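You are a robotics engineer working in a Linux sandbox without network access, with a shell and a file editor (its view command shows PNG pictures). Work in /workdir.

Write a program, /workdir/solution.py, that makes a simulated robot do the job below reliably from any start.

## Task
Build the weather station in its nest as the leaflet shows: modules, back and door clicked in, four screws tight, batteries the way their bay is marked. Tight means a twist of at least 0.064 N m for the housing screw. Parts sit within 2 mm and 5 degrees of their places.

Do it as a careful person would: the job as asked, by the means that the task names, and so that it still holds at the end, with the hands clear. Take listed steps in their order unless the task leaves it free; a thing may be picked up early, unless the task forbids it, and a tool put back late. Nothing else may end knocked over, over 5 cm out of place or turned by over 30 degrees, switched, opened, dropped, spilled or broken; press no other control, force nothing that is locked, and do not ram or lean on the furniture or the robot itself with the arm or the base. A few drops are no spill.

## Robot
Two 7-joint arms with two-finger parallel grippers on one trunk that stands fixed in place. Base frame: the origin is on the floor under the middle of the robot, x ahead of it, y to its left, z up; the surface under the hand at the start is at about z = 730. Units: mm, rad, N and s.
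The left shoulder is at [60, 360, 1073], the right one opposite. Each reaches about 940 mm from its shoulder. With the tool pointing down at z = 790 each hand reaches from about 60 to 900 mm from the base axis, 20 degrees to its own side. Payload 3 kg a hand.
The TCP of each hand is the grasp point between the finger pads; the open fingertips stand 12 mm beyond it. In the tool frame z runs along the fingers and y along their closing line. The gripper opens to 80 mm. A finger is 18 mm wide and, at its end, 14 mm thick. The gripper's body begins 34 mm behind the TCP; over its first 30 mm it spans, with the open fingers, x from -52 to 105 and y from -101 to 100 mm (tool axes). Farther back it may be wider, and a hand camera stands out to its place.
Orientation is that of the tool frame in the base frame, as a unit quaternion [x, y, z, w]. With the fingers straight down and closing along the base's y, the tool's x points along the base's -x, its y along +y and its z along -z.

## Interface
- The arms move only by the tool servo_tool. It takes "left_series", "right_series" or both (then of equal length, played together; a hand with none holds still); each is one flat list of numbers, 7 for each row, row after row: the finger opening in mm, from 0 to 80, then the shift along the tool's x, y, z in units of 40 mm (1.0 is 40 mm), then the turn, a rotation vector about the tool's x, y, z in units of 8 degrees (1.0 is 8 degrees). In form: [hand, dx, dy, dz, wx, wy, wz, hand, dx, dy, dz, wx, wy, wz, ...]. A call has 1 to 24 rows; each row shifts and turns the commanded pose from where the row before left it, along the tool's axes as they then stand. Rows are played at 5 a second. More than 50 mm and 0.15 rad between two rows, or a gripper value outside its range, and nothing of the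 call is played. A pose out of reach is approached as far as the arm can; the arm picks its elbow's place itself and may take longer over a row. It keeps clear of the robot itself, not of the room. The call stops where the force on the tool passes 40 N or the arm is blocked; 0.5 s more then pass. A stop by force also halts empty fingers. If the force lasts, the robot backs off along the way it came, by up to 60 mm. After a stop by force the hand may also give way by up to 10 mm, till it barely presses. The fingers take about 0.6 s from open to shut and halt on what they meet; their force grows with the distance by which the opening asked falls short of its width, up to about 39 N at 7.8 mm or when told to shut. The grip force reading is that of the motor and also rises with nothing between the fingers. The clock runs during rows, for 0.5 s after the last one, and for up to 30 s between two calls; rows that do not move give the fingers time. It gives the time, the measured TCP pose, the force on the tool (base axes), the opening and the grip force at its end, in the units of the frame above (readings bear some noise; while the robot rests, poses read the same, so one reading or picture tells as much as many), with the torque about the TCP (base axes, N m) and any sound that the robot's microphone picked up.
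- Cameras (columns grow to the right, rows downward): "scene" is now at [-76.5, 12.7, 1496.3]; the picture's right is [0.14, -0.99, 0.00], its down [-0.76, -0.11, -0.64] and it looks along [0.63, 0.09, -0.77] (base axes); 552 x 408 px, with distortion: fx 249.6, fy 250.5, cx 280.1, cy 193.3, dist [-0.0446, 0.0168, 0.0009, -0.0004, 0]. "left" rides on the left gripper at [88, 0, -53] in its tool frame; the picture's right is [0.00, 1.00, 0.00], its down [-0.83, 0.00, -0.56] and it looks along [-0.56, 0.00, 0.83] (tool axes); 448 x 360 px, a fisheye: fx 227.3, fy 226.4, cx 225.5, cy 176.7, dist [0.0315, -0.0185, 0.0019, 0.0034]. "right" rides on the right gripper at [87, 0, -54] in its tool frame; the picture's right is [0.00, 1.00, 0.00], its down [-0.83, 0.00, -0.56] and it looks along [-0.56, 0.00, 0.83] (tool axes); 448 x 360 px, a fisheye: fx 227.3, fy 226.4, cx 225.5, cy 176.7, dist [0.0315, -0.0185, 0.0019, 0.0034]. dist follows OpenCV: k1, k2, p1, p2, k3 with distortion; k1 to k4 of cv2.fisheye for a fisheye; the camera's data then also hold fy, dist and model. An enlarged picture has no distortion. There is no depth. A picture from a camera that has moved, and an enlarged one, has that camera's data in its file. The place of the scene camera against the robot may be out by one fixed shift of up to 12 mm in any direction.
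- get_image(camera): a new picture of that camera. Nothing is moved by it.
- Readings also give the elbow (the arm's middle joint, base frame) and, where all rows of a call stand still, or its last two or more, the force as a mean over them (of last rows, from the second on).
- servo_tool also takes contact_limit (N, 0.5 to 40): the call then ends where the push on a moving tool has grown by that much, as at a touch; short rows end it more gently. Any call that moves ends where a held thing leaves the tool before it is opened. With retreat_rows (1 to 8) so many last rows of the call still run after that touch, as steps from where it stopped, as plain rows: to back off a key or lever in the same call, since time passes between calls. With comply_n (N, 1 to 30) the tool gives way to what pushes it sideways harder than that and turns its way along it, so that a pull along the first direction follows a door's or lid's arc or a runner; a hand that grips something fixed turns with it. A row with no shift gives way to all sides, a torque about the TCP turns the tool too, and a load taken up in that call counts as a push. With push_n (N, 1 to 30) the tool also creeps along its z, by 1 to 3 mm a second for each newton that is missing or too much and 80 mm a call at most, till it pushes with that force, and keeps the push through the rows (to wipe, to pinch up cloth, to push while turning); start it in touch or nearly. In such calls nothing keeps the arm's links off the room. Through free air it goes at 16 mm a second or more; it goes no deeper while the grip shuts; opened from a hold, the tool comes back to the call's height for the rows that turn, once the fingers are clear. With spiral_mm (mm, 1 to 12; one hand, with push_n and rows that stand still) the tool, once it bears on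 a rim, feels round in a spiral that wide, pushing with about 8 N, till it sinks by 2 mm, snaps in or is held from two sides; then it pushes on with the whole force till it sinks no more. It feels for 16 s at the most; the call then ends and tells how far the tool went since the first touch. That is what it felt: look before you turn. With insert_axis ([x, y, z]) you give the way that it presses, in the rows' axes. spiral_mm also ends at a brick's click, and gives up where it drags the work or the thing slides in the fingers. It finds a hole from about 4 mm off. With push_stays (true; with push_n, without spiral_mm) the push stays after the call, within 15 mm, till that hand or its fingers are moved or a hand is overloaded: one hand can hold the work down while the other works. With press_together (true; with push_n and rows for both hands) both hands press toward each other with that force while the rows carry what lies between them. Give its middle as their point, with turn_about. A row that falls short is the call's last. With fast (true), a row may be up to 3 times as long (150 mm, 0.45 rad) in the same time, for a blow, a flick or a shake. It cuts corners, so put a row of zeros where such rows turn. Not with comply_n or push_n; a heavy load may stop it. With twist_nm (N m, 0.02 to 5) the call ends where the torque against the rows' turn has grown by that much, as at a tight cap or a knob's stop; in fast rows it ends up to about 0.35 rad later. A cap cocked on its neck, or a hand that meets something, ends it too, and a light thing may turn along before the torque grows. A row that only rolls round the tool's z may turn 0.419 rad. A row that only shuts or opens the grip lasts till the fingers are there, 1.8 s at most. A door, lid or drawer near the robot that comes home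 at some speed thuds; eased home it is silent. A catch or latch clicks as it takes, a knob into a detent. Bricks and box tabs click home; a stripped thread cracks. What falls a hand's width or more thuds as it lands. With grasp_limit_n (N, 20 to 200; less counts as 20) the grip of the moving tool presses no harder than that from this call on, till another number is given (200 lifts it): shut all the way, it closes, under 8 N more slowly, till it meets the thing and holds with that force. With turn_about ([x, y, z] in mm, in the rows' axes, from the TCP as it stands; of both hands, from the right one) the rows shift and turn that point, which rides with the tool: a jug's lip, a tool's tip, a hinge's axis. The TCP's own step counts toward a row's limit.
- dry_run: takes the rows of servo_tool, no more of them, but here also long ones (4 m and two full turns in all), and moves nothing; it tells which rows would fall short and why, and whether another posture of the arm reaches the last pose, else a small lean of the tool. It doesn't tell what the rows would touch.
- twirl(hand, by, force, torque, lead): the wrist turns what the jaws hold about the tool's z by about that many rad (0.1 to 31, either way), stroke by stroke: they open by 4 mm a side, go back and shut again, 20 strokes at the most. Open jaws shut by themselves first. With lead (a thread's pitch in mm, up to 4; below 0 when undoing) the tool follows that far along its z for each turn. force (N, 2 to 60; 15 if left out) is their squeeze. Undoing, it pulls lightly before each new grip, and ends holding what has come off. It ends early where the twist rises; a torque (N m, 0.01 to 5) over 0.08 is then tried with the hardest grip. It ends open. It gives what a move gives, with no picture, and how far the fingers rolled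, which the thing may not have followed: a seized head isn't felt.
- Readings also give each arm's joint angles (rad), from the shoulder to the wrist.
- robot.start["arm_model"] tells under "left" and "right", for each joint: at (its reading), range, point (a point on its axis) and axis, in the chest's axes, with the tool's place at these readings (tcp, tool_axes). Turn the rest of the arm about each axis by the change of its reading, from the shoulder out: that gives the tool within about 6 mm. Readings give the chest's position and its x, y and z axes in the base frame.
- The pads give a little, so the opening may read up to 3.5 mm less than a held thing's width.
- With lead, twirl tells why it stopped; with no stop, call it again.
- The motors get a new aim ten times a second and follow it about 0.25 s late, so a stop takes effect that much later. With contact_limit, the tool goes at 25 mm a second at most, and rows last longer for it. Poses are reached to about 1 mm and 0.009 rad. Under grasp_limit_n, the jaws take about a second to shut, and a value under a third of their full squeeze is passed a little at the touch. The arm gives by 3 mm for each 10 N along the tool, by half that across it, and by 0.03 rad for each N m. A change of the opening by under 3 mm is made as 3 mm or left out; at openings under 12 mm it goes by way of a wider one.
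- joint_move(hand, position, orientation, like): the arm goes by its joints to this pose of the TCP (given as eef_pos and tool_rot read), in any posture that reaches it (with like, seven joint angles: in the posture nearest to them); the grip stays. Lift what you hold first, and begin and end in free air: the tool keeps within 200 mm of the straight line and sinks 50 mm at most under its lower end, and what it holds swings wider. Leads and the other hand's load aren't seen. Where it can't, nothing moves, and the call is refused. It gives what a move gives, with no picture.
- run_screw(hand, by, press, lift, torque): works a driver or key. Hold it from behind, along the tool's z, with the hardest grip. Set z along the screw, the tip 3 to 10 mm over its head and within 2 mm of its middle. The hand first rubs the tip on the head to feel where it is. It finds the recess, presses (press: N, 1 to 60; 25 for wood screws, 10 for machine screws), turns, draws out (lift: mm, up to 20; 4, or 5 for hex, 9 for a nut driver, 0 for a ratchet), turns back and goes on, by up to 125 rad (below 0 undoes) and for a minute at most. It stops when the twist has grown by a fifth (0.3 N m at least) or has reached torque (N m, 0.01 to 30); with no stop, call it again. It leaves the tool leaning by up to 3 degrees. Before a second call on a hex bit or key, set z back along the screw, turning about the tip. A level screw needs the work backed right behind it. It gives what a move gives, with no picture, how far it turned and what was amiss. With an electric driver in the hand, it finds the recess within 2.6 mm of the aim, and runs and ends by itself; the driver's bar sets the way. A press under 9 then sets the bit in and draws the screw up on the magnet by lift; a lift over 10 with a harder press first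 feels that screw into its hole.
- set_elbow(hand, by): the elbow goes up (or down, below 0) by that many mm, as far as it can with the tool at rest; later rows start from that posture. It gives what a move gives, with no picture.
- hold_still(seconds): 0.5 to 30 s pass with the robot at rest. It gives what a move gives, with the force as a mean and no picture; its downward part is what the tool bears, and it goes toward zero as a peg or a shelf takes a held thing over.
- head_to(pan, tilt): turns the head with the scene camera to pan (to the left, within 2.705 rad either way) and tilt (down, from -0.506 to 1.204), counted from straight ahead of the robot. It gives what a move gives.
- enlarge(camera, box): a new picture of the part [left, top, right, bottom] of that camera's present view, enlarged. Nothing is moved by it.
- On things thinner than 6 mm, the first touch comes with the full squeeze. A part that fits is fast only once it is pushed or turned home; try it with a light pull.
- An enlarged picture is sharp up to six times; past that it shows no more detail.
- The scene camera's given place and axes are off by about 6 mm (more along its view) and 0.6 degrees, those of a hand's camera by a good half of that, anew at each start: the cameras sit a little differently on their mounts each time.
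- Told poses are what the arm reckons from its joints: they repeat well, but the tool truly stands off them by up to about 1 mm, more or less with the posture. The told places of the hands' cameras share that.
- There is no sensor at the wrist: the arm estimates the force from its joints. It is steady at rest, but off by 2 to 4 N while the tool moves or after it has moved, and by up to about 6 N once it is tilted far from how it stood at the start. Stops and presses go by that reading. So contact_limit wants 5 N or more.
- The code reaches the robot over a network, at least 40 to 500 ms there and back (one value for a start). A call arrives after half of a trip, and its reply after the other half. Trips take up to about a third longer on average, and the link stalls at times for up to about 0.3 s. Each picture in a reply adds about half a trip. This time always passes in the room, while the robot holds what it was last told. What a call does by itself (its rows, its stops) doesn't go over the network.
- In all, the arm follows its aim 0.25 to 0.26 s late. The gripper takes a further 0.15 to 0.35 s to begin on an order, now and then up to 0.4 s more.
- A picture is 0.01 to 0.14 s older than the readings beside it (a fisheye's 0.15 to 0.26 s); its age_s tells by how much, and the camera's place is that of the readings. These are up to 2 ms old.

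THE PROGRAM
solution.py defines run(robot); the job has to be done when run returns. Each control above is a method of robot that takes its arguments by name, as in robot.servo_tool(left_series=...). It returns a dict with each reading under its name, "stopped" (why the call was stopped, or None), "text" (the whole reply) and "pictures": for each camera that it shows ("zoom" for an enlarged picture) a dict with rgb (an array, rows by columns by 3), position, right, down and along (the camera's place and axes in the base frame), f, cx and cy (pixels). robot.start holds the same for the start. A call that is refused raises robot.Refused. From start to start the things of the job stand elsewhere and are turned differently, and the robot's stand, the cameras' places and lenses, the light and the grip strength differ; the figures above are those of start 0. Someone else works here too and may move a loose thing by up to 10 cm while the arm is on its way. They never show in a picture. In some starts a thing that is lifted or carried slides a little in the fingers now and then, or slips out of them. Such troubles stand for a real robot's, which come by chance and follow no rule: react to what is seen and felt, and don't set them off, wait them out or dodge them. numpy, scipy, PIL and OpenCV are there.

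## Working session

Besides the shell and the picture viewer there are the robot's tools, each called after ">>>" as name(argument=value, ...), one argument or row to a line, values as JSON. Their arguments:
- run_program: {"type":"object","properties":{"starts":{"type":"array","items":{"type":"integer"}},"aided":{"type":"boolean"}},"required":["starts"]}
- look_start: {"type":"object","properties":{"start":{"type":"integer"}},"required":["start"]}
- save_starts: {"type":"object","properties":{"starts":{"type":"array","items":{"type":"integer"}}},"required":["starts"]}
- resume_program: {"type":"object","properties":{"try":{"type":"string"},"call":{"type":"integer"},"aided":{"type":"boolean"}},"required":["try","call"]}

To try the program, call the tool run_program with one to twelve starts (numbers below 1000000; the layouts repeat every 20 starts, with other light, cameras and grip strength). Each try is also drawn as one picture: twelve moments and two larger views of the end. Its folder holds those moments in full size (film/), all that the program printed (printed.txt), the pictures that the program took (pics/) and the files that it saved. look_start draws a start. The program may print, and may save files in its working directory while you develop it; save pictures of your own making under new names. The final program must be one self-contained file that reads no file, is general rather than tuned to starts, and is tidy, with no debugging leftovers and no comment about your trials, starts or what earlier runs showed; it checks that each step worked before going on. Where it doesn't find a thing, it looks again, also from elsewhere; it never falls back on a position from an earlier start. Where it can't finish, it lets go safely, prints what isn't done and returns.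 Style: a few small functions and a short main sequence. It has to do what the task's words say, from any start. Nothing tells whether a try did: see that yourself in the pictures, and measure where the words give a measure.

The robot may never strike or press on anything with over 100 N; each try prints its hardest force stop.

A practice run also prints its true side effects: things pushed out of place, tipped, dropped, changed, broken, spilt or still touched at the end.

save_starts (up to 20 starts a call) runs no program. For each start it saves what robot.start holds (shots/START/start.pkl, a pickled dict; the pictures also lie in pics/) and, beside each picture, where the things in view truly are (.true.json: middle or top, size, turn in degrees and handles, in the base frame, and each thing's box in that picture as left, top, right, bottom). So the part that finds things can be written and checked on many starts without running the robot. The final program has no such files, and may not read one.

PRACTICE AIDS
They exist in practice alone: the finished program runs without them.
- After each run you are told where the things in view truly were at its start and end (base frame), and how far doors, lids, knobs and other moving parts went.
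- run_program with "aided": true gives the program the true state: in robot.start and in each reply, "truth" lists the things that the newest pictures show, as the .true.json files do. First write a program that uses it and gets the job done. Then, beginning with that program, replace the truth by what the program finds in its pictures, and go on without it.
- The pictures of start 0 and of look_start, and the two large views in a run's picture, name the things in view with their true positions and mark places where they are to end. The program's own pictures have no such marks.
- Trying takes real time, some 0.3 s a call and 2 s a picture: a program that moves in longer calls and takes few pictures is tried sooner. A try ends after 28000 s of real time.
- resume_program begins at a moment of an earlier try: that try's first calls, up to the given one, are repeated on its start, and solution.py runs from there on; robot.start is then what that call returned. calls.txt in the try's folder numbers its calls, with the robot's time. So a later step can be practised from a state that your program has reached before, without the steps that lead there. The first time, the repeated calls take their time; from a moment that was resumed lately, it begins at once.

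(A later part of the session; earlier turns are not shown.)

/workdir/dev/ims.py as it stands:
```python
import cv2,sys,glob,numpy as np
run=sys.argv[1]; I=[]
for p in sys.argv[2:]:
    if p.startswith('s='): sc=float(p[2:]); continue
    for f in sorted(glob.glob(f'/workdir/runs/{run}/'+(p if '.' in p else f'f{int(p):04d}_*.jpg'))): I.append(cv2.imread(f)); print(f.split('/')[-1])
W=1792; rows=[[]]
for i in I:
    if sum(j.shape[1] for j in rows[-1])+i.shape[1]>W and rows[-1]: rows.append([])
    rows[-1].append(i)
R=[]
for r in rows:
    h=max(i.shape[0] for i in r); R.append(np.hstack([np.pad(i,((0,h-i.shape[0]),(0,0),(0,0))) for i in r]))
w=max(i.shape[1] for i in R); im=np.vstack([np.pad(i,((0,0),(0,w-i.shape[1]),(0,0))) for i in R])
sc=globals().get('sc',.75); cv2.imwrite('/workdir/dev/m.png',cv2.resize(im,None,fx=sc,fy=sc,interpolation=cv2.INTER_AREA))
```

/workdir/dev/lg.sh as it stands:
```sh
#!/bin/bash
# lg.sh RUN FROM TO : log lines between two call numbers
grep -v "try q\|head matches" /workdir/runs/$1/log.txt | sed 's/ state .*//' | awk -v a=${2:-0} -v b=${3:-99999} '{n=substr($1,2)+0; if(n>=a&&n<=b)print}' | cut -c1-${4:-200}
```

```bash
cd /workdir && ls runs/053_start210 | head -100 | tr '\n' ' '; echo; dev/lg.sh 053_start210 880 1010 220
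```

```text
calls.txt f0034_get_bearings_FRONT.jpg f0073_get_bearings_FRONT.jpg f0104_identify_BACK.jpg f0112_locate_FRONT.jpg f0121_take_BACK.jpg f0136_check_load_BACK.jpg f0138_check_load_BACK.jpg f0171_offset_from_seat_BACK.jpg f0192_identify_DRIVER.jpg f0209_identify_SCREW.jpg f0215_locate_BACK.jpg f0222_take_SCREW.jpg f0233_check_load_SCREW.jpg f0252_check_load_SCREW.jpg f0340_identify_SCREW.jpg f0345_locate_BACK.jpg f0352_take_SCREW.jpg f0369_identify_SCREW.jpg f0373_locate_BACK.jpg f0379_take_SCREW.jpg f0391_check_load_SCREW.jpg f0411_check_load_SCREW.jpg f0500_identify_RACKED.jpg f0505_locate_BACK.jpg f0510_take_RACKED.jpg f0523_check_load_SCREW.jpg f0525_check_load_SCREW.jpg f0534_check_load_SCREW.jpg f0621_identify_SCREW.jpg f0625_identify_SCREW.jpg f0629_identify_SCREW.jpg f0635_identify_SCREW.jpg f0639_identify_SCREW.jpg f0643_identify_SCREW.jpg f0650_identify_SCREW.jpg f0657_take_SCREW.jpg f0672_identify_SCREW.jpg f0676_identify_SCREW.jpg f0680_identify_SCREW.jpg f0687_take_SCREW.jpg f0703_identify_SCREW.jpg f0707_identify_SCREW.jpg f0711_identify_SCREW.jpg f0746_identify_SCREW.jpg f0750_identify_SCREW.jpg f0754_identify_SCREW.jpg f0761_identify_SCREW.jpg f0765_identify_SCREW.jpg f0769_identify_SCREW.jpg f0775_identify_SCREW.jpg f0779_identify_SCREW.jpg f0783_identify_RACKED.jpg f0789_identify_SCREW.jpg f0793_identify_RACKED.jpg f0798_locate_BACK.jpg f0803_take_RACKED.jpg f0816_check_load_SCREW.jpg f0818_check_load_SCREW.jpg f0899_identify_DRIVER.jpg f0908_take_DRIVER.jpg f0926_check_load_DRIVER.jpg f0945_check_load_DRIVER.jpg f0949_locate_BACK.jpg f0956_check_load_DRIVER.jpg f0960_locate_BACK.jpg f0968_check_load_DRIVER.jpg f0972_locate_BACK.jpg f0979_check_load_DRIVER.jpg f0983_locate_BACK.jpg f0990_check_load_DRIVER.jpg f0994_locate_BACK.jpg f1001_check_load_DRIVER.jpg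 f1005_locate_BACK.jpg f1012_check_load_DRIVER.jpg f1016_locate_BACK.jpg f1023_check_load_DRIVER.jpg f1027_locate_BACK.jpg f1034_check_load_DRIVER.jpg f1038_locate_BACK.jpg f1045_check_load_DRIVER.jpg f1049_locate_BACK.jpg f1056_check_load_DRIVER.jpg f1060_locate_BACK.jpg f1067_check_load_DRIVER.jpg f1071_locate_BACK.jpg f1078_check_load_DRIVER.jpg f1082_locate_BACK.jpg film film.png keep.pkl log.txt pics printed.txt solution.py 
#880 1162s     servo_tool left  [634.8, 30.9, 794.1] F [0.3, 0.1, 1.7] T [-0.23, -0.05, 0.11] stopped in row 2 (left hand): the torque grew by the amount asked; the commanded pose is now the measured one
#880 1162s       roll 270 yaw 54 w 6.2 [0.969, 0.819, -0.497, 1.717, 0.543, 0.747, 1.141]
#885 1167s     servo_tool left  [634.8, 30.7, 794.2] F [-0.2, 1.8, 1.8] T [-0.31, -0.28, 0.09] stopped in row 2 (left hand): the torque grew by the amount asked; the commanded pose is now the measured one
#885 1167s       roll 270 yaw 51 w 6.2 [0.953, 0.813, -0.478, 1.719, 0.522, 0.74, 1.094]
#891 1178s   hand matches 0.18[ 467. -164.] 0.08[495. -60.] 0.07[506. -65.] 0.06[ 584. -182.]
#899 1188s   identify right DRIVER s0.18 q0.67 [ 466.4 -260.1  743.5] lean[-86.7   0.7] yaw-172.6 TRUE d=[-0.8  1.3 -3.6] yaw-90.0 tilt0
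#899 1188s  TAKE screwdriver pass right pitch 0 placer left twist 16 stretch 394 open 39
#908 1199s   fit take DRIVER q0.70 moved [ 0.2 -0.1 -0.2] [0.1 0.7 0.1] [ 466.7 -260.1  743.1] lean[-86.5   0.6] yaw-171.8 TRUE d=[-0.6  1.2 -3.8] yaw-90.0 tilt0
#923 1214s   lower right left -0.1 err [ 0.   0.4 -0.1] [-0.   0.3  0. ] [ 465.8 -134.   750.7] lean[-0.   0.3] yaw90 F [-1.1, 0.2, 0.2]
#924 1216s   gripped right screwdriver pass w 27.8 slip [0.3 0.  0.3] [-0.  0. -0.]
#926 1217s   fit check_load DRIVER q0.81 moved [-0.1 -0.1  0.3] [-0.   0.1  0. ]
#926 1217s     slip [ 0.2 -0.1  0.6] [-0.   0.1  0. ] w 27.8 TRUE d=[-0.   0.8 -4.9] yaw-90.0 tilt5
#937 1235s   lower left left 0.2 err [-0.1  0.4  0.2] [ 0.2 -0.1 -0. ] [517.9 -13.7 978.5] lean[3.7 0. ] yaw-90 F [-0.7, 0.9, 2.0]
#938 1236s   gripped left screwdriver fit w 32.1 slip [ 0.6  0.  -1. ] [ 0.  -0.3  0. ]
#945 1247s   fit check_load DRIVER q0.60 moved [-0.7  0.3 -1. ] [-0.4 -0.2 -0. ]
#945 1247s     slip [ 0.2 -0.1 -1.9] [-0.4 -0.5 -0. ] w 32.1 TRUE d=[-2.1  4.3  2.4] yaw-57.0 tilt86
#949 1251s   fit locate BACK q0.76 moved [ 0.8  0.4 -1.3] [0.2 0.1 0.1] [618.2 -74.9 755.3] lean[-0.1  0. ] yaw0.1 TRUE d=[ 0.2  0.2 -0.7] yaw-90.0 tilt0
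#951 1253s   lower left left -0.3 err [ 0.4 -0.2 -0.3] [ 0.  -0.2  0.3] [ 589.4 -170.4  962.7] lean[ 0.  -0.2] yaw-63 F [-0.7, 2.2, 1.6]
#952 1311s     run_screw left  [584.3, -178.9, 955.0] F [-0.6, 2.2, 3.3] T [-0.46, -0.1, 0.1] turned: 5.742 | stopped: the bit has left its recess
#956 1314s   fit check_load DRIVER q0.63 moved [1.3 0.4 3.6] [-0.5  4.3 -0. ]
#956 1314s     slip [-3.1 -0.2  1.8] [-0.9  3.8 -0. ] w 31.9 TRUE d=[-0.2  1.9 -2. ] yaw-38.0 tilt89
#960 1317s   fit locate BACK q0.77 moved [ 0.2 -0.2 -0.8] [ 0.1  0.1 -0.2] [618.4 -75.1 754.4] lean[-0.   0.1] yaw-0.1 TRUE d=[ 0.4 -0.  -1.6] yaw-90.0 tilt0
#962 1320s   lower left left 0.3 err [0.4 0.2 0.3] [0.  0.  0.2] [ 592.2 -178.7  965.8] lean[-0. -0.] yaw-63 F [-0.4, 1.0, 0.0]
#963 1371s     run_screw left  [587.8, -176.9, 959.2] F [-0.2, 0.8, 0.3] T [-0.21, -0.18, 0.0] turned: 6.336
#968 1378s   fit check_load DRIVER q0.26 moved [-0.3  0.4 -1.7] [-1.1 -1.1  0.1]
#968 1378s     slip [-2.3 -1.   0.1] [-1.9  2.7  0. ] w 31.6 TRUE d=[-0.2  5.4 -0.1] yaw-86.0 tilt87
#972 1382s   fit locate BACK q0.74 moved [0.  0.3 0.7] [0.  0.  0.2] [618.4 -74.8 755.1] lean[-0.   0.2] yaw0.1 TRUE d=[ 0.4  0.2 -0.9] yaw-90.0 tilt0
#974 1384s   lower left left -0.5 err [ 0.   0.2 -0.5] [0.  0.  0.2] [ 589.1 -177.6  964.1] lean[-0. -0.] yaw-63 F [-0.3, 1.2, 1.5]
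#975 1447s     run_screw left  [586.8, -181.8, 955.1] F [-0.4, 0.7, 1.6] T [-0.18, -0.29, 0.17] turned: 0.0 | stopped: the bit has found no recess
#979 1450s   fit check_load DRIVER q0.26 moved [-0.2  0.2 -0.7] [-0.2 -0.8 -0. ]
#979 1450s     slip [-1.5 -1.  -0.6] [-2.2  1.9 -0. ] w 31.6 TRUE d=[-0.2  5.   0.5] yaw-79.0 tilt87
#983 1454s   fit locate BACK q0.75 moved [-0.4 -0.2 -0.2] [0.  0.1 0.1] [618.  -75.  754.9] lean[0.  0.2] yaw0.2 TRUE d=[ 0.   0.  -1.1] yaw-89.0 tilt0
#985 1456s   lower left left 0.5 err [-0.9 -0.2  0.5] [ 0.1 -0.3  0.2] [ 586.7 -177.1  964.2] lean[ 0.1 -0.3] yaw-63 F [0.5, 1.2, 0.0]
#986 1519s     run_screw left  [587.0, -174.6, 955.2] F [-0.5, 0.5, 2.1] T [-0.28, 0.03, 0.01] turned: 0.0 | stopped: the bit has found no recess
#990 1522s   fit check_load DRIVER q0.26 moved [-0.1  0.1 -0.1] [ 0.1 -0.1 -0.1]
#990 1522s     slip [-1.6 -0.9 -0.7] [-2.1  1.8 -0.1] w 31.6 TRUE d=[0.1 5.7 1. ] yaw-79.0 tilt87
#994 1526s   fit locate BACK q0.75 moved [0.1 0.1 0.6] [0. 0. 0.] [618.1 -75.  755.5] lean[0.  0.3] yaw0.3 TRUE d=[ 0.1  0.1 -0.5] yaw-90.0 tilt0
#996 1528s   lower left left 0.4 err [-0.  -0.6  0.4] [ 0.2 -0.3  0.2] [ 587.7 -177.2  964.5] lean[ 0.2 -0.3] yaw-63 F [-0.6, 0.6, 0.9]
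#997 1591s     run_screw left  [586.6, -176.7, 955.1] F [-1.6, 0.1, 1.4] T [-0.25, 0.02, 0.06] turned: 0.0 | stopped: the bit has found no recess
#1001 1595s   fit check_load DRIVER q0.21 moved [-0.1  0.2 -0.6] [-0.5 -0.8  0. ]
#1001 1595s     slip [-0.9 -1.2 -1.3] [-2.6  1.1 -0.1] w 31.6 TRUE d=[0.4 5.4 1.3] yaw-84.0 tilt87
#1005 1598s   fit locate BACK q0.91 moved [-0.1  0.1 -0.1] [ 0.1 -0.   0.1] [618.  -74.9 755.3] lean[0.1 0.2] yaw0.4 TRUE d=[ 0.   0.1 -0.7] yaw-90.0 tilt0
#1007 1601s   lower left left 0.2 err [0.6 0.6 0.2] [-0.2 -0.   0.1] [ 642.9 -174.8  963.2] lean[-0.2 -0. ] yaw-63 F [-0.3, 2.0, 2.3]
#1008 1663s     run_screw left  [642.4, -173.9, 955.2] F [-1.0, 1.0, 1.0] T [-0.29, -0.08, 0.27] turned: 0.0 | stopped: the bit has found no recess
```

```bash
cd /workdir && python3 dev/ims.py 053_start210 945 956 968 979 990 s=0.9
```

```text
f0945_check_load_DRIVER.jpg
f0956_check_load_DRIVER.jpg
f0968_check_load_DRIVER.jpg
f0979_check_load_DRIVER.jpg
f0990_check_load_DRIVER.jpg
```

View /workdir/dev/m.png

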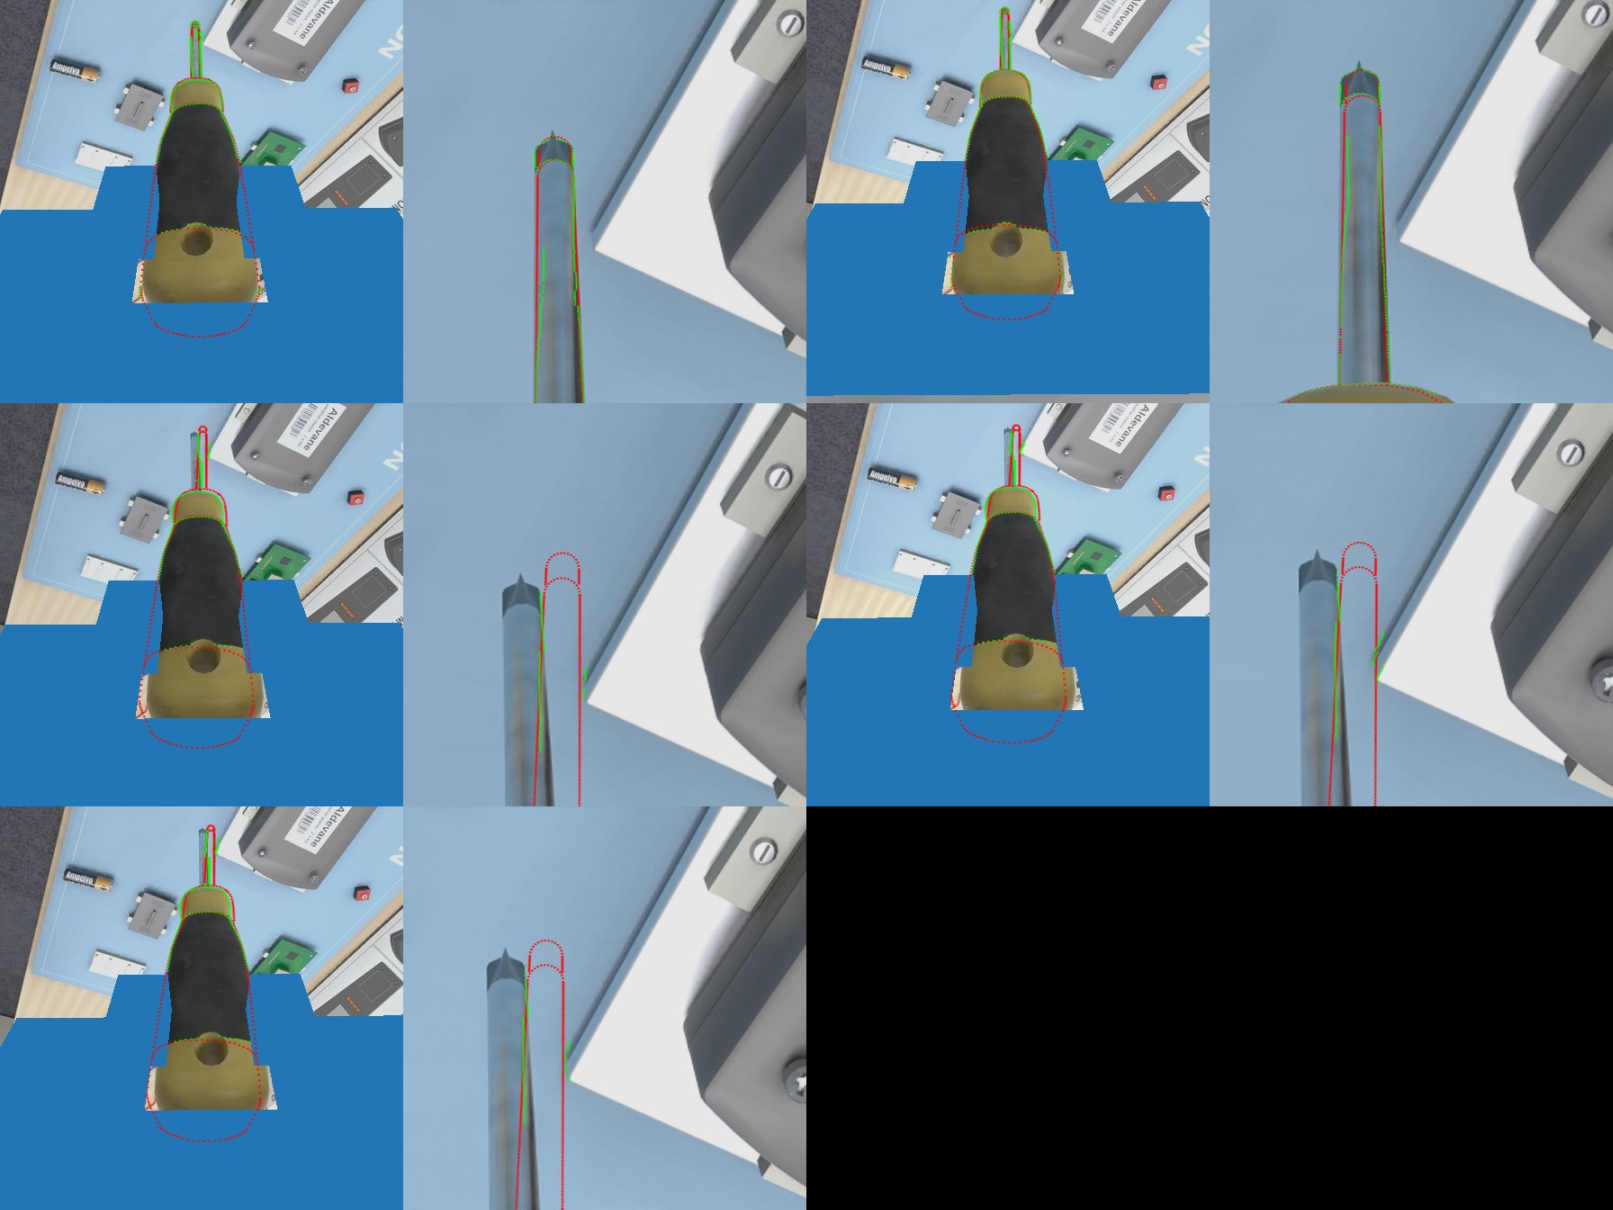

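```bash
cd /workdir && ls runs | tail -40 | tr '\n' ' '; echo; grep -l twirl runs/*/log.txt | tail -8; grep -h twirl runs/05[12]*/log.txt | cut -c1-260 | head -30
```

```text
045_start4 045_start6 045_start8 046_start0 046_start13 046_start4 046_start8 047_start13 048_start13 049_start13 050_start100 050_start101 050_start102 050_start104 050_start105 050_start106 050_start108 050_start110 050_start111 050_start117 051_start200 051_start201 051_start202 051_start204 051_start208 051_start213 052_start203 052_start205 052_start207 052_start209 052_start210 052_start211 052_start217 052_start219 053_start203 053_start207 053_start209 053_start210 053_start211 053_start219 
runs/052_start203/log.txt
runs/052_start207/log.txt
runs/052_start209/log.txt
runs/052_start210/log.txt
runs/052_start219/log.txt
#698 985s     twirl left  [589.9, -170.4, 792.5] F [0.4, 1.0, -1.1] fingers rolled: 8.186 | strokes: 11
#701 1048s     twirl left  [590.9, -169.8, 793.3] F [-1.4, -1.4, -0.7] fingers rolled: 9.372 | strokes: 8
#704 1122s     twirl left  [591.0, -169.8, 792.4] F [-2.0, -0.4, 0.1] fingers rolled: 7.959 | strokes: 10 | stopped: the twist at the wrist rose to the torque asked for
#780 1254s     twirl right  [644.8, -170.5, 793.3] F [-1.3, -1.1, 0.3] fingers rolled: 1.536 | strokes: 2 | stopped: the twist at the wrist rose to the torque asked for
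#895 1476s     twirl left  [589.3, -21.5, 792.6] F [-0.5, 0.4, -0.9] fingers rolled: 6.562 | strokes: 6 | stopped: the twist at the wrist rose to the torque asked for
#969 1672s     twirl left  [645.2, -22.6, 792.4] F [-1.4, -0.5, 0.7] fingers rolled: 7.522 | strokes: 10 | stopped: the twist at the wrist rose to the torque asked for
#716 930s     twirl left  [540.1, -170.6, 792.7] F [-1.8, 2.4, 0.8] fingers rolled: 7.138 | strokes: 11
#719 1009s     twirl left  [539.6, -171.4, 792.8] F [-0.7, 0.8, 0.7] fingers rolled: 9.931 | strokes: 11
#722 1072s     twirl left  [539.7, -170.8, 792.5] F [-1.3, 0.2, 1.3] fingers rolled: 8.552 | strokes: 9
#725 1136s     twirl left  [539.9, -170.1, 792.6] F [-1.5, 0.6, 0.9] fingers rolled: 9.041 | strokes: 9
#728 1155s     twirl left  [541.1, -170.5, 793.7] F [-0.9, 1.1, 0.6] fingers rolled: 1.728 | strokes: 3 | stopped: the twist at the wrist rose to the torque asked for
#828 1353s     twirl right  [597.1, -172.5, 792.6] F [-2.0, 0.2, 0.5] fingers rolled: 11.938 | strokes: 11
#831 1417s     twirl right  [598.1, -170.6, 792.5] F [-2.4, 0.4, 0.5] fingers rolled: 8.378 | strokes: 9
#834 1483s     twirl right  [596.4, -172.3, 793.2] F [-0.7, 1.2, 0.6] fingers rolled: 12.584 | strokes: 7
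#837 1539s     twirl right  [597.0, -171.5, 792.8] F [-2.2, 0.9, 1.1] fingers rolled: 4.503 | strokes: 8 | stopped: the twist at the wrist rose to the torque asked for
#926 1685s     twirl right  [550.2, 31.2, 792.6] F [-0.6, 0.4, -0.1] fingers rolled: 2.758 | strokes: 5 | stopped: the twist at the wrist rose to the torque asked for
#769 973s     twirl left  [590.5, -170.4, 792.4] F [-0.2, 1.7, 1.6] fingers rolled: 13.073 | strokes: 9
#772 1042s     twirl left  [589.7, -170.8, 792.4] F [0.4, 1.3, 1.5] fingers rolled: 12.95 | strokes: 8
#775 1109s     twirl left  [590.0, -170.7, 792.6] F [0.8, 0.5, 0.8] fingers rolled: 8.552 | strokes: 9
#778 1128s     twirl left  [590.2, -171.2, 792.3] F [-1.8, 1.2, 1.3] fingers rolled: 1.449 | strokes: 3 | stopped: the twist at the wrist rose to the torque asked for
#856 1307s     twirl left  [645.3, -170.7, 792.6] F [-0.7, 1.2, 0.8] fingers rolled: 15.202 | strokes: 8
#859 1354s     twirl left  [644.9, -170.8, 792.4] F [-1.6, 1.9, 2.9] fingers rolled: 4.189 | strokes: 7 | stopped: the arm has no room for the strokes
#1095 1736s     twirl left  [599.4, 31.6, 792.5] F [-0.5, 1.4, 1.6] fingers rolled: 9.268 | strokes: 9
#1098 1806s     twirl left  [599.3, 32.6, 792.4] F [0.9, 0.9, 1.4] fingers rolled: 7.33 | strokes: 10
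#1101 1876s     twirl left  [600.4, 31.9, 792.2] F [-0.5, 1.4, 2.7] fingers rolled: 6.685 | strokes: 9
#1104 1944s     twirl left  [600.3, 32.8, 792.1] F [0.7, 0.1, 1.0] fingers rolled: 6.807 | strokes: 12
#1107 2018s     twirl left  [600.5, 31.9, 792.8] F [-0.4, 2.1, 1.9] fingers rolled: 6.301 | strokes: 10
#1110 2034s     twirl left  [600.6, 31.9, 792.7] F [-0.1, 0.7, 2.2] fingers rolled: 0.733 | strokes: 2 | stopped: the twist at the wrist rose to the torque asked for
#1169 2161s     twirl left  [636.7, 32.7, 792.5] F [0.0, 1.2, 2.4] fingers rolled: 4.73 | strokes: 8
#1172 2233s     twirl left  [635.5, 31.6, 792.6] F [-0.8, 2.5, 1.4] fingers rolled: 9.32 | strokes: 10
```

```bash
cd /workdir && dev/lg.sh 053_start211 1040 1400 200 | grep -v "roll 2"
```

```text
#1047 1803s   hand matches 0.30[ 699. -308.] 0.08[ 827. -388.] 0.07[ 701. -275.] 0.07[ 639. -269.]
#1051 1807s   identify right BATTERY s0.30 q0.60 [ 700.  -306.5  745.1] lean[-82.2  34.9] yaw156.5 TRUE d=[0.1 0.7 0.1] yaw67.0 tilt0
#1055 1815s   fit locate BACK q0.91 moved [-0.6 -0.2  0.1] [-0.  -0.1 -0.2] [617.3  74.2 755.8] lean[0.2 0.2] yaw-0.2 TRUE d=[-0.7  0.2 -0.2] yaw-90.0 tilt0
#1055 1815s  TAKE battery fit right pitch 0 placer right twist 163 stretch 565 open 24
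#1061 1825s   fit take BATTERY q0.86 moved [-0.1 -0.3  0.6] [-0.4 -0.1 -0.2] [ 699.9 -306.8  745.7] lean[-82.4  35.3] yaw156.0 TRUE d=[-0.   0.4  0.7] yaw67.0 tilt0
#1070 1835s   lower right left -0.1 err [-0.4 -0.  -0.1] [ 0.  -0.3  0.2] [ 699.5 -306.8  755.8] lean[ 0.  -0.3] yaw-113 F [0.6, 2.2, 2.0]
#1071 1837s   gripped right battery fit w 12.8 slip [0.1 0.  0. ] [-0.   0.2  0. ]
#1073 1838s   fit check_load BATTERY q0.86 moved [0.4 0.4 0.1] [ 0.  -0.2  0.3]
#1073 1838s     slip [0.5 0.4 0.1] [0.  0.1 0.3] w 12.8 TRUE d=[ 0.8 -0.4  0.3] yaw67.0 tilt0
#1076 1845s   fit check_load BATTERY q0.92 moved [ 0.5  0.1 -0.4] [0.  0.2 0. ]
#1076 1845s     slip [ 1.1  0.5 -0.3] [0.  0.3 0.3] w 12.8 TRUE d=[-1.2 -1.6  0.6] yaw-105.0 tilt1
#1083 1853s   lower right left 5.4 err [-0.1 -0.4  5.2] [ 0.   0.  -0.3] [627.  141.2 795. ] lean[0.5 0.3] yaw90 F [-0.3, -0.9, 2.0]
#1086 1856s   fit check_load BATTERY q0.94 moved [ 0.3  0.  -0.3] [ 0.   0.2 -0.1]
#1086 1856s     slip [ 1.4  0.5 -0.6] [0.1 0.5 0.3] w 12.8 TRUE d=[-0.9 -2.2  1.6] yaw-105.0 tilt1
#1093 1863s   lower right left 5.5 err [0.1 0.2 5.7] [-0.2  0.   0.1] [627.2 142.1 795.3] lean[0.5 0.3] yaw90 F [-0.2, -2.0, 3.0]
#1096 1866s   fit check_load BATTERY q0.94 moved [ 0.2 -0.  -0.2] [ 0.   0.2 -0.1]
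#1096 1866s     slip [ 1.6  0.4 -0.7] [0.1 0.7 0.2] w 12.8 TRUE d=[-0.5 -2.9  1. ] yaw-105.0 tilt1
#1103 1874s   lower right left 5.4 err [ 0.1 -0.2  5.5] [ 0.4 -0.4  0.1] [627.2 141.9 794.9] lean[ 1.2 -0.1] yaw90 F [-0.4, -0.9, 1.5]
#1106 1877s   fit check_load BATTERY q0.94 moved [ 0.1 -0.  -0.1] [ 0.  0. -0.]
#1106 1877s     slip [ 1.8  0.4 -0.9] [0.1 0.7 0.2] w 12.8 TRUE d=[-0.7 -2.4  1.5] yaw-105.0 tilt1
#1113 1885s   lower right left 5.5 err [-0.5 -0.1  5.9] [ 0.1  0.1 -0.1] [627.3 142.1 795.2] lean[1.  0.5] yaw90 F [-0.7, -2.3, 2.3]
#1116 1888s   fit check_load BATTERY q0.96 moved [ 0.1 -0.  -0.1] [ 0.  -0.1 -0. ]
#1116 1888s     slip [ 1.9  0.4 -1. ] [0.1 0.7 0.1] w 12.8 TRUE d=[-1.  -2.3  1.3] yaw-105.0 tilt1
#1123 1895s   lower right left 5.6 err [ 0.4 -0.4  5.7] [0.2 0.2 0.1] [627.5 142.6 794.9] lean[1.1 0.6] yaw90 F [-0.5, -0.1, 3.2]
#1126 1898s   fit check_load BATTERY q0.94 moved [ 0.1 -0.  -0.1] [ 0.   0.1 -0. ]
#1126 1898s     slip [ 2.   0.4 -1. ] [0.2 0.7 0.1] w 12.8 TRUE d=[-0.4 -2.5  1.6] yaw-105.0 tilt1
#1133 1906s   lower right left 5.6 err [0.2 0.8 5.7] [ 0.2  0.2 -0.1] [626.6 143.2 794.9] lean[1.1 0.6] yaw90 F [-0.7, -2.5, 2.0]
#1136 1909s   fit check_load BATTERY q0.94 moved [ 0.1 -0.  -0. ] [ 0. -0.  0.]
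#1136 1909s     slip [ 2.   0.4 -1.1] [0.2 0.7 0.1] w 12.8 TRUE d=[-1.3 -2.6  1.9] yaw-105.0 tilt1
#1143 1917s   lower right left 5.4 err [-0.1 -0.7  5.4] [ 0.1 -0.1  0. ] [627.  141.1 794.5] lean[1.  0.3] yaw90 F [0.8, -0.9, 1.0]
#1143 1917s PRINT Trying again: the battery does not go in.
#1153 1934s   lower right left 4.9 err [ 0.4 -0.5  4.9] [ 0.  -0.1 -0.2] [ 642.  -126.3  756. ] lean[ 0.7 -0.4] yaw67 F [-0.6, -1.0, 2.2]
#1155 1936s MOUNT 13 battery
#1157 1939s   hand matches 0.39[ 642. -126.] 0.12[630. -55.] 0.11[646. -36.] 0.10[637. -46.]
#1161 1944s   identify right BATTERY s0.39 q0.69 [ 641.9 -125.5  745. ] lean[ 82.1 -36. ] yaw-24.3 TRUE d=[-0.2 -0.8  0. ] yaw-113.0 tilt0
#1165 1950s   fit locate BACK q0.83 moved [0.3 0.9 0.1] [-0.  -0.  -0.1] [617.6  75.1 755.8] lean[0.1 0.2] yaw-0.2 TRUE d=[-0.3  0.1 -0.2] yaw-90.0 tilt0
#1165 1950s  TAKE battery fit right pitch 0 placer right twist 1 stretch 551 open 24
#1170 1956s   fit take BATTERY q0.85 moved [-0.2 -0.3  0.7] [-0.1  0.2  0.1] [ 641.7 -125.9  745.7] lean[ 81.9 -35.8] yaw-24.3 TRUE d=[-0.4 -1.1  0.7] yaw-113.0 tilt0
#1179 1965s   lower right left 0.2 err [0.7 0.  0.2] [-0.1  0.2  0.1] [ 642.4 -125.8  756.1] lean[-0.1  0.2] yaw66 F [0.0, -1.6, 1.6]
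#1180 1966s   gripped right battery fit w 12.8 slip [0.1 0.  0.2] [-0.   0.6  0. ]
#1182 1968s   fit check_load BATTERY q0.61 moved [0.3 0.3 0.3] [ 0.  -0.3  0.2]
#1182 1968s     slip [0.5 0.3 0.5] [0.  0.3 0.2] w 12.8 TRUE d=[-1.  -1.4 -0.1] yaw-113.0 tilt0
#1184 1971s   fit check_load BATTERY q0.93 moved [ 0.5  0.1 -0.3] [0.  0.  0.1]
#1184 1971s     slip [1.  0.4 0.2] [0.1 0.3 0.3] w 12.8 TRUE d=[-0.3 -1.9  0.7] yaw-105.0 tilt1
#1192 1980s   lower right left 3.3 err [-0.  -0.4  3.3] [-0.2 -0.4 -0.2] [627.5 142.1 793.7] lean[ 0.3 -0.2] yaw90 F [0.6, -1.4, 5.8]
#1199 1990s   lower right left 11.0 err [ 0.2 -0.5 11. ] [ 0.3 -0.3  0. ] [625.3 141.  800.5] lean[ 0.5 -0.1] yaw-0 F [-0.6, -0.8, 3.0]
#1200 1992s     servo_tool right 8 [625.9, 141.2, 800.1] F [-0.4, -2.8, 8.6] T [0.17, 0.05, -0.05] 
#1201 1994s     servo_tool right 14 [625.8, 141.2, 799.9] F [-2.4, -4.5, 14.8] T [0.19, -0.11, -0.06] 
#1202 1996s     servo_tool right 20 [625.9, 141.1, 799.8] F [-2.5, -4.5, 20.3] T [0.27, -0.12, -0.07] 
#1203 1997s     servo_tool right 25 [625.9, 141.2, 799.7] F [-2.5, -6.0, 24.7] T [0.31, -0.13, -0.07] 
#1204 1999s     servo_tool right 30 [625.9, 141.1, 799.5] F [-1.9, -5.4, 30.5] T [0.38, -0.16, -0.09] 
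#1205 2001s     servo_tool right 30 [625.8, 141.1, 799.5] F [-0.8, -3.0, 29.8] T [0.42, -0.16, -0.1] 
#1210 2008s PRINT Trying again: the right hand fell short of its aim.
#1211 2008s MOUNT 13 battery
#1214 2018s   hand matches 0.23[627. 145.] 0.19[639. 137.] 0.18[620. 150.] 0.18[636. 103.]
#1218 2023s   identify left BATTERY s1.00 q0.71 [626.6 144.5 778.2] lean[105.9   0.8] yaw0.7 TRUE d=[-0.4  0.2  0.1] yaw-89.0 tilt18
#1220 2030s     joint_move left  [380.0, 519.3, 951.0] F [1.2, 2.0, 1.4] T [0.1, 0.28, -0.08] 
#1221 2030s  TAKE battery shift left pitch 0 placer None twist 24 stretch 526 open 23
#1226 2037s   fit take BATTERY q0.45 moved [0.  2.  1.4] [1.1 0.1 0.1] [626.6 146.4 779.5] lean[106.9   1. ] yaw0.7 TRUE d=[-0.4  2.2  1.4] yaw-89.0 tilt18
#1237 2049s   lower left left 12.7 err [-0.3  0.1 12.9] [ 0.2 -0.2 -0. ] [626.3 146.5 792.5] lean[ 0.2 -0.2] yaw-90 F [1.2, 1.9, 0.7]
#1238 2050s   gripped left battery shift w 12.6 slip [-0.2 -0.  12.9] [0.  0.9 0. ]
#1240 2051s   fit check_load BATTERY q0.66 moved [-0.1  0.1 -0.2] [-0.1  1.6 -0.5]
#1240 2051s     slip [ 0.1  0.1 12.7] [-0.1  2.5 -0.5] w 12.6 TRUE d=[0.2 1.2 1.9] yaw-89.0 tilt18
#1247 2060s   lower left left 0.7 err [0.4 1.1 0.7] [-0.1 -0.1 -0.1] [ 642.1 -123.9  761.7] lean[-2.7 -0.4] yaw-85 F [3.0, 0.1, 4.0]
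#1252 2072s   hand matches 0.42[ 642. -127.] 0.12[630. -56.] 0.11[638. -46.] 0.11[646. -36.]
#1256 2077s   identify right BATTERY s0.42 q0.83 [ 642.4 -126.   744.6] lean[89.6  8.1] yaw5.9 TRUE d=[ 0.4 -0.3 -0.4] yaw-85.0 tilt0
#1260 2082s   fit locate BACK q0.94 moved [-0.   0.2 -0.1] [-0.  -0.   0.2] [617.6  75.4 755.8] lean[0.1 0.2] yaw-0.1 TRUE d=[-0.4  0.4 -0.2] yaw-90.0 tilt0
#1260 2082s  TAKE battery fit right pitch 0 placer right twist 28 stretch 551 open 24
#1265 2089s   fit take BATTERY q0.86 moved [-0.3 -0.1  0.5] [-0.  0. -0.] [ 642.1 -126.1  745.2] lean[89.6  8.1] yaw5.9 TRUE d=[ 0.1 -0.3  0.2] yaw-85.0 tilt0
#1274 2099s   lower right left -0.5 err [-0.2 -0.1 -0.5] [-0.1 -0.2  0.1] [ 641.9 -126.2  754.9] lean[-0.1 -0.2] yaw95 F [-0.5, 1.9, 1.5]
#1275 2100s   gripped right battery fit w 12.8 slip [-0.1  0.  -0.4] [ 0. -0.  0.]
#1277 2101s PRINT  take
#1277 2101s PRINT real 2024 s, cpu 95 s, sim 2101 s
```

```bash
cd /workdir && dev/lg.sh 053_start211 960 1046 200 | grep -v "roll 2"; python3 dev/ims.py 053_start211 1055 1165 1218 1226 s=1
```

```text
#964 1696s   lower right left 0.7 err [ 1.  -0.1  0.7] [-0.  -0.2  0. ] [ 561.5 -351.8  745. ] lean[-0.  -0.2] yaw80 F [0.9, 0.7, 2.2]
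#965 1697s   gripped right battery shift w 13.3 slip [0.1 0.  0.7] [-0.  -0.4  0. ]
#967 1698s   fit check_load BATTERY q0.18 moved [ 0.2 -0.2  0.7] [ 0.1 -1.3 -0.5]
#967 1698s     slip [ 0.  -0.2  1.4] [ 0.1 -1.7 -0.5] w 13.3 TRUE d=[ 0.5 -0.3  0.2] yaw81.0 tilt92
#975 1709s   lower right left 2.9 err [0.7 0.5 2.9] [ 0.3 -0.2 -0. ] [ 643.2 -124.8  750.5] lean[-1.3  0.5] yaw67 F [0.1, -0.8, 6.2]
#979 1714s   hand matches 0.36[ 640. -123.] 0.13[631. -56.] 0.11[638. -48.] 0.10[645. -38.]
#983 1719s   identify right BATTERY s0.36 q0.42 [ 639.5 -122.4  744.9] lean[-78.1  41.2] yaw151.8 TRUE d=[-1.4  0.8 -0.1] yaw67.0 tilt69
#988 1730s   fit locate BACK q0.87 moved [ 0.3 -0.   0.5] [-0.3 -0.   0. ] [617.8  74.4 755.7] lean[0.2 0.3] yaw0.1 TRUE d=[-0.1  0.4 -0.3] yaw-90.0 tilt0
#988 1730s  TAKE battery fit left pitch 0 placer left twist 147 stretch 675 open 24
#993 1739s   fit take BATTERY q0.67 moved [ 1.7 -0.6 -0.1] [-0.3  0.4  5.1] [ 641.2 -123.   744.8] lean[-81.9  34.2] yaw157.2 TRUE d=[ 0.3  0.2 -0.2] yaw67.0 tilt69
#1003 1750s   lower left left 0.4 err [0.2 0.6 0.4] [-0.2 -0.3 -0.2] [ 641.4 -122.4  755.4] lean[-0.2 -0.3] yaw67 F [0.7, 1.0, 0.0]
#1004 1751s   gripped left battery fit w 12.8 slip [0.3 0.  0.3] [ 0.  -0.8  0. ]
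#1006 1753s   fit check_load BATTERY q0.59 moved [ 0.1 -0.1 -0.6] [-0.   1.1 -0.2]
#1006 1753s     slip [ 0.4 -0.1 -0.3] [-0.   0.3 -0.2] w 12.8 TRUE d=[0.1 0.8 0.1] yaw67.0 tilt68
#1008 1758s   fit check_load BATTERY q0.63 moved [ 0.7  0.1 -0.3] [-0.  -0.9  0.4]
#1008 1758s     slip [ 1.   0.1 -0.6] [-0.  -0.6  0.2] w 12.8 TRUE d=[-0.  -0.7  0.5] yaw-75.0 tilt68
#1016 1767s   lower left left 2.5 err [-0.1  0.1  2.9] [0.3 0.5 0.1] [608.6 139.7 792.4] lean[1.1 0.8] yaw-90 F [5.6, 1.2, 1.4]
#1025 1779s   lower left left 5.5 err [-0.3 -0.   5.4] [-0.2  0.4  0. ] [610.5 140.7 794.8] lean[-0.   0.7] yaw0 F [1.2, 0.3, 0.2]
#1026 1780s     servo_tool left 8 [612.9, 140.5, 793.5] F [2.3, 1.2, 6.8] T [0.22, 0.08, -0.05] 
#1027 1782s     servo_tool left 14 [610.5, 140.6, 789.4] F [0.3, 2.1, 13.0] T [0.15, 0.39, -0.15] heard: snap
#1034 1791s   fit offset_from_seat BATTERY q0.63 moved [0.4 0.2 0.5] [-1.   0.  -0.5] [609.1 141.  770.9] lean[89.2 -0.7] yaw-0.8 TRUE d=[ 0.1 -0.3  0.9] yaw-90.0 tilt53
#1034 1791s MOUNT 13 battery
f1055_locate_BACK.jpg
f1165_locate_BACK.jpg
f1218_identify_BATTERY.jpg
f1226_take_BATTERY.jpg
```

View /workdir/dev/m.png

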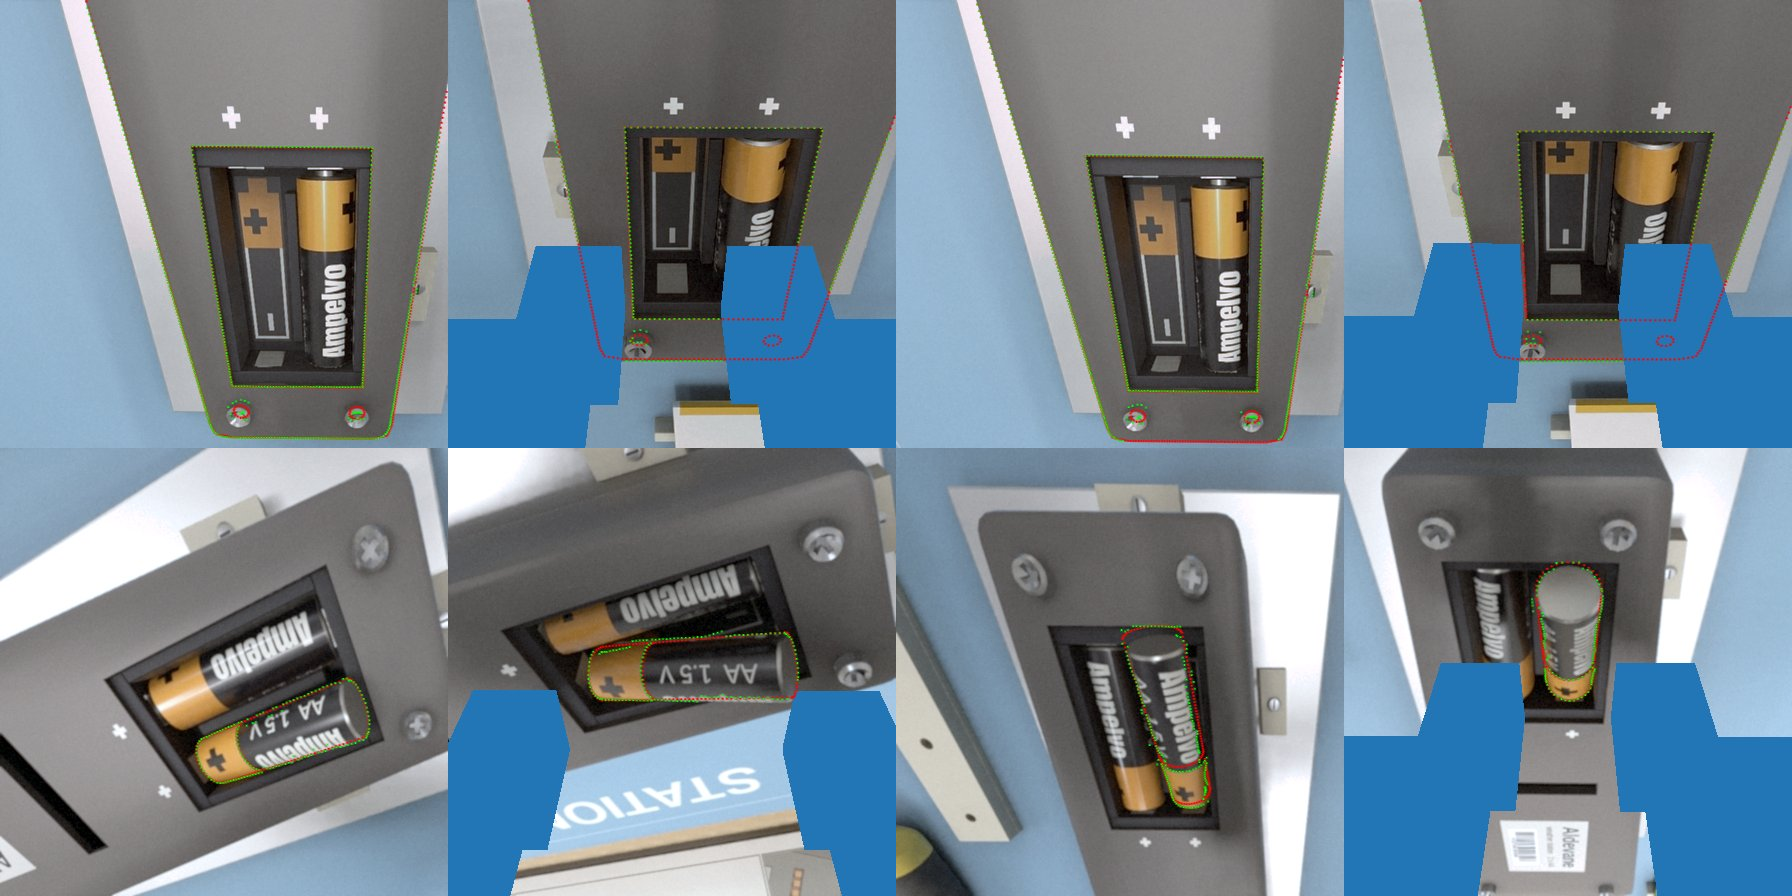

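```bash
cd /workdir && python3 dev/ims.py 053_start211 1006 1008 1073 1076 1136 1182 1184 1061 s=1; cat dev/k.py; ls dev
```

```text
f1006_check_load_BATTERY.jpg
f1008_check_load_BATTERY.jpg
f1073_check_load_BATTERY.jpg
f1076_check_load_BATTERY.jpg
f1136_check_load_BATTERY.jpg
f1182_check_load_BATTERY.jpg
f1184_check_load_BATTERY.jpg
f1061_take_BATTERY.jpg
from scipy.optimize import least_squares
import sys,glob,pickle,json,os
for _f in sorted(glob.glob('/workdir/src/[a-h]_*.py')): exec(compile(open(_f).read(),_f,'exec'))
np.set_printoptions(precision=2,suppress=True,linewidth=190)
def records(run):
    R=[]
    with open(f'/workdir/runs/{run}/keep.pkl','rb') as f:
        while True:
            try: R.append(pickle.load(f))
            except Exception: break
    calls=[int(l.split()[0]) for l in open(f'/workdir/runs/{run}/calls.txt') if 'enlarge' in l]
    pics=sorted(glob.glob(f'/workdir/runs/{run}/pics/*_zoom.png'),key=lambda p:int(os.path.basename(p).split('_')[0]))
    m=dict(zip(calls,pics))
    for r in R:
        r['run']=run
        for v in r['views']: v['file']=m.get(v['n'])
    return R
import functools
@functools.lru_cache(None)
def gain_of(run,cam):
    rgb=cv2.imread(sorted(glob.glob(f'{run}/pics/*_{cam}.png'),key=lambda p:int(os.path.basename(p).split('_')[0]))[-1])[...,::-1]
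    return balance(rgb)
def load(v,hide=True,corr=None):
    j=json.load(open(v['file'][:-3]+'json')); rgb=cv2.imread(v['file'])[...,::-1]
    rgb=balanced(rgb,gain_of(v['file'].split('/pics/')[0],v['cam']))
    view=View(tones(rgb),v['camera'] if corr is None else camera_of(j)@corr,j['f'],(j['cx'],j['cy']))
    view.told=v.get('shift',np.eye(4))@camera_of(j); view.tool=v['tool']; view.info=v
    if hide and v['cam']!='scene':
        c=view.camera; view.camera=view.told@(v['corr'] if corr is None else corr); view.hide(fingers(v['w']),v['tool']); view.camera=c
    return view
def rgb_of(view):
    L,a,b=np.moveaxis(np.nan_to_num(view.image,nan=-1),-1,0); rg=L+b/3
    return np.clip((np.exp(np.dstack([rg-b,rg-a/2,rg+a/2]))-.1)*255,0,255).astype(np.uint8)
def overlay(view,shape=None,pose=None,reach=.8,size=448,gamma=.7,text=''):
    im=(255*(rgb_of(view)/255.)**gamma).astype(np.uint8); k=size/im.shape[0]; im=cv2.resize(im,None,fx=k,fy=k,interpolation=cv2.INTER_CUBIC)
    if shape is not None:
        pts=outline_points(view,shape,pose,4*view.grain_at(apply(pose,corners_of(shape))))[0]
        for u in view.project(apply(pose,pts)): cv2.circle(im,tuple(np.int32(((u+.5)*k-.5)*16)),10,(0,0,255),-1,cv2.LINE_AA,4)
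        if reach:
            for u in find_edges(view,shape,pose,reach).found: cv2.circle(im,tuple(np.int32(((u+.5)*k-.5)*16)),8,(0,255,0),-1,cv2.LINE_AA,4)
    cv2.putText(im,text,(3,14),0,.45,(0,0,0),3); cv2.putText(im,text,(3,14),0,.45,(255,255,255),1)
    return im
def sheet(ims,cols,out='/workdir/dev/m.png'):
    h=max(i.shape[0] for i in ims); w=max(i.shape[1] for i in ims)
    ims=[np.pad(i,((0,h-i.shape[0]),(0,w-i.shape[1]),(0,0))) for i in ims]
    ims+= [ims[0]*0]*(-len(ims)%cols)
    cv2.imwrite(out,np.vstack([np.hstack(ims[i:i+cols]) for i in range(0,len(ims),cols)]))
def mk(e,D=np.eye(4),hide=True):
    p=e['pic']; v=View(tones(p['rgb']),camera_of(p)@D,p['f'],(p['cx'],p['cy']))
    if hide: v.hide(fingers(e['w']),e['pose'])
    return v
arm.py
b1.pkl
b1.py
b2.py
b3.pkl
b3.py
b4.py
b5.py
c1.py
c2.py
cal.pkl
calib.py
d1.py
d2.out
d2.py
data.py
ed.py
gather.py
gather2.py
ims.py
k.py
lay.py
lg.sh
lib0.py
m.png
m1.png
m2.png
mech_lib.py
mont.py
o1.py
ortho.py
p1.py
p2.py
refine.py
reg.pkl
reg.py
reg0.py
s0.py
s1.pkl
s1.py
s2.py
s3.py
s4.py
s5.py
s5_BACK.pkl
s5_BACKLIGHT.pkl
s5_BATTERY.pkl
s5_BOARD.pkl
s5_DOOR.pkl
s5_DRIVER.pkl
s5_GLASS.pkl
s5_KEYS.pkl
s5_PRESSURE.pkl
s5_RADIO.pkl
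s5_SCREW.pkl
s5_SPEAKER.pkl
s6.py
s7.py
s8.py
shim.py
show.py
t.py
t1.py
v.py
w1.py
w2.py
x1.py
```

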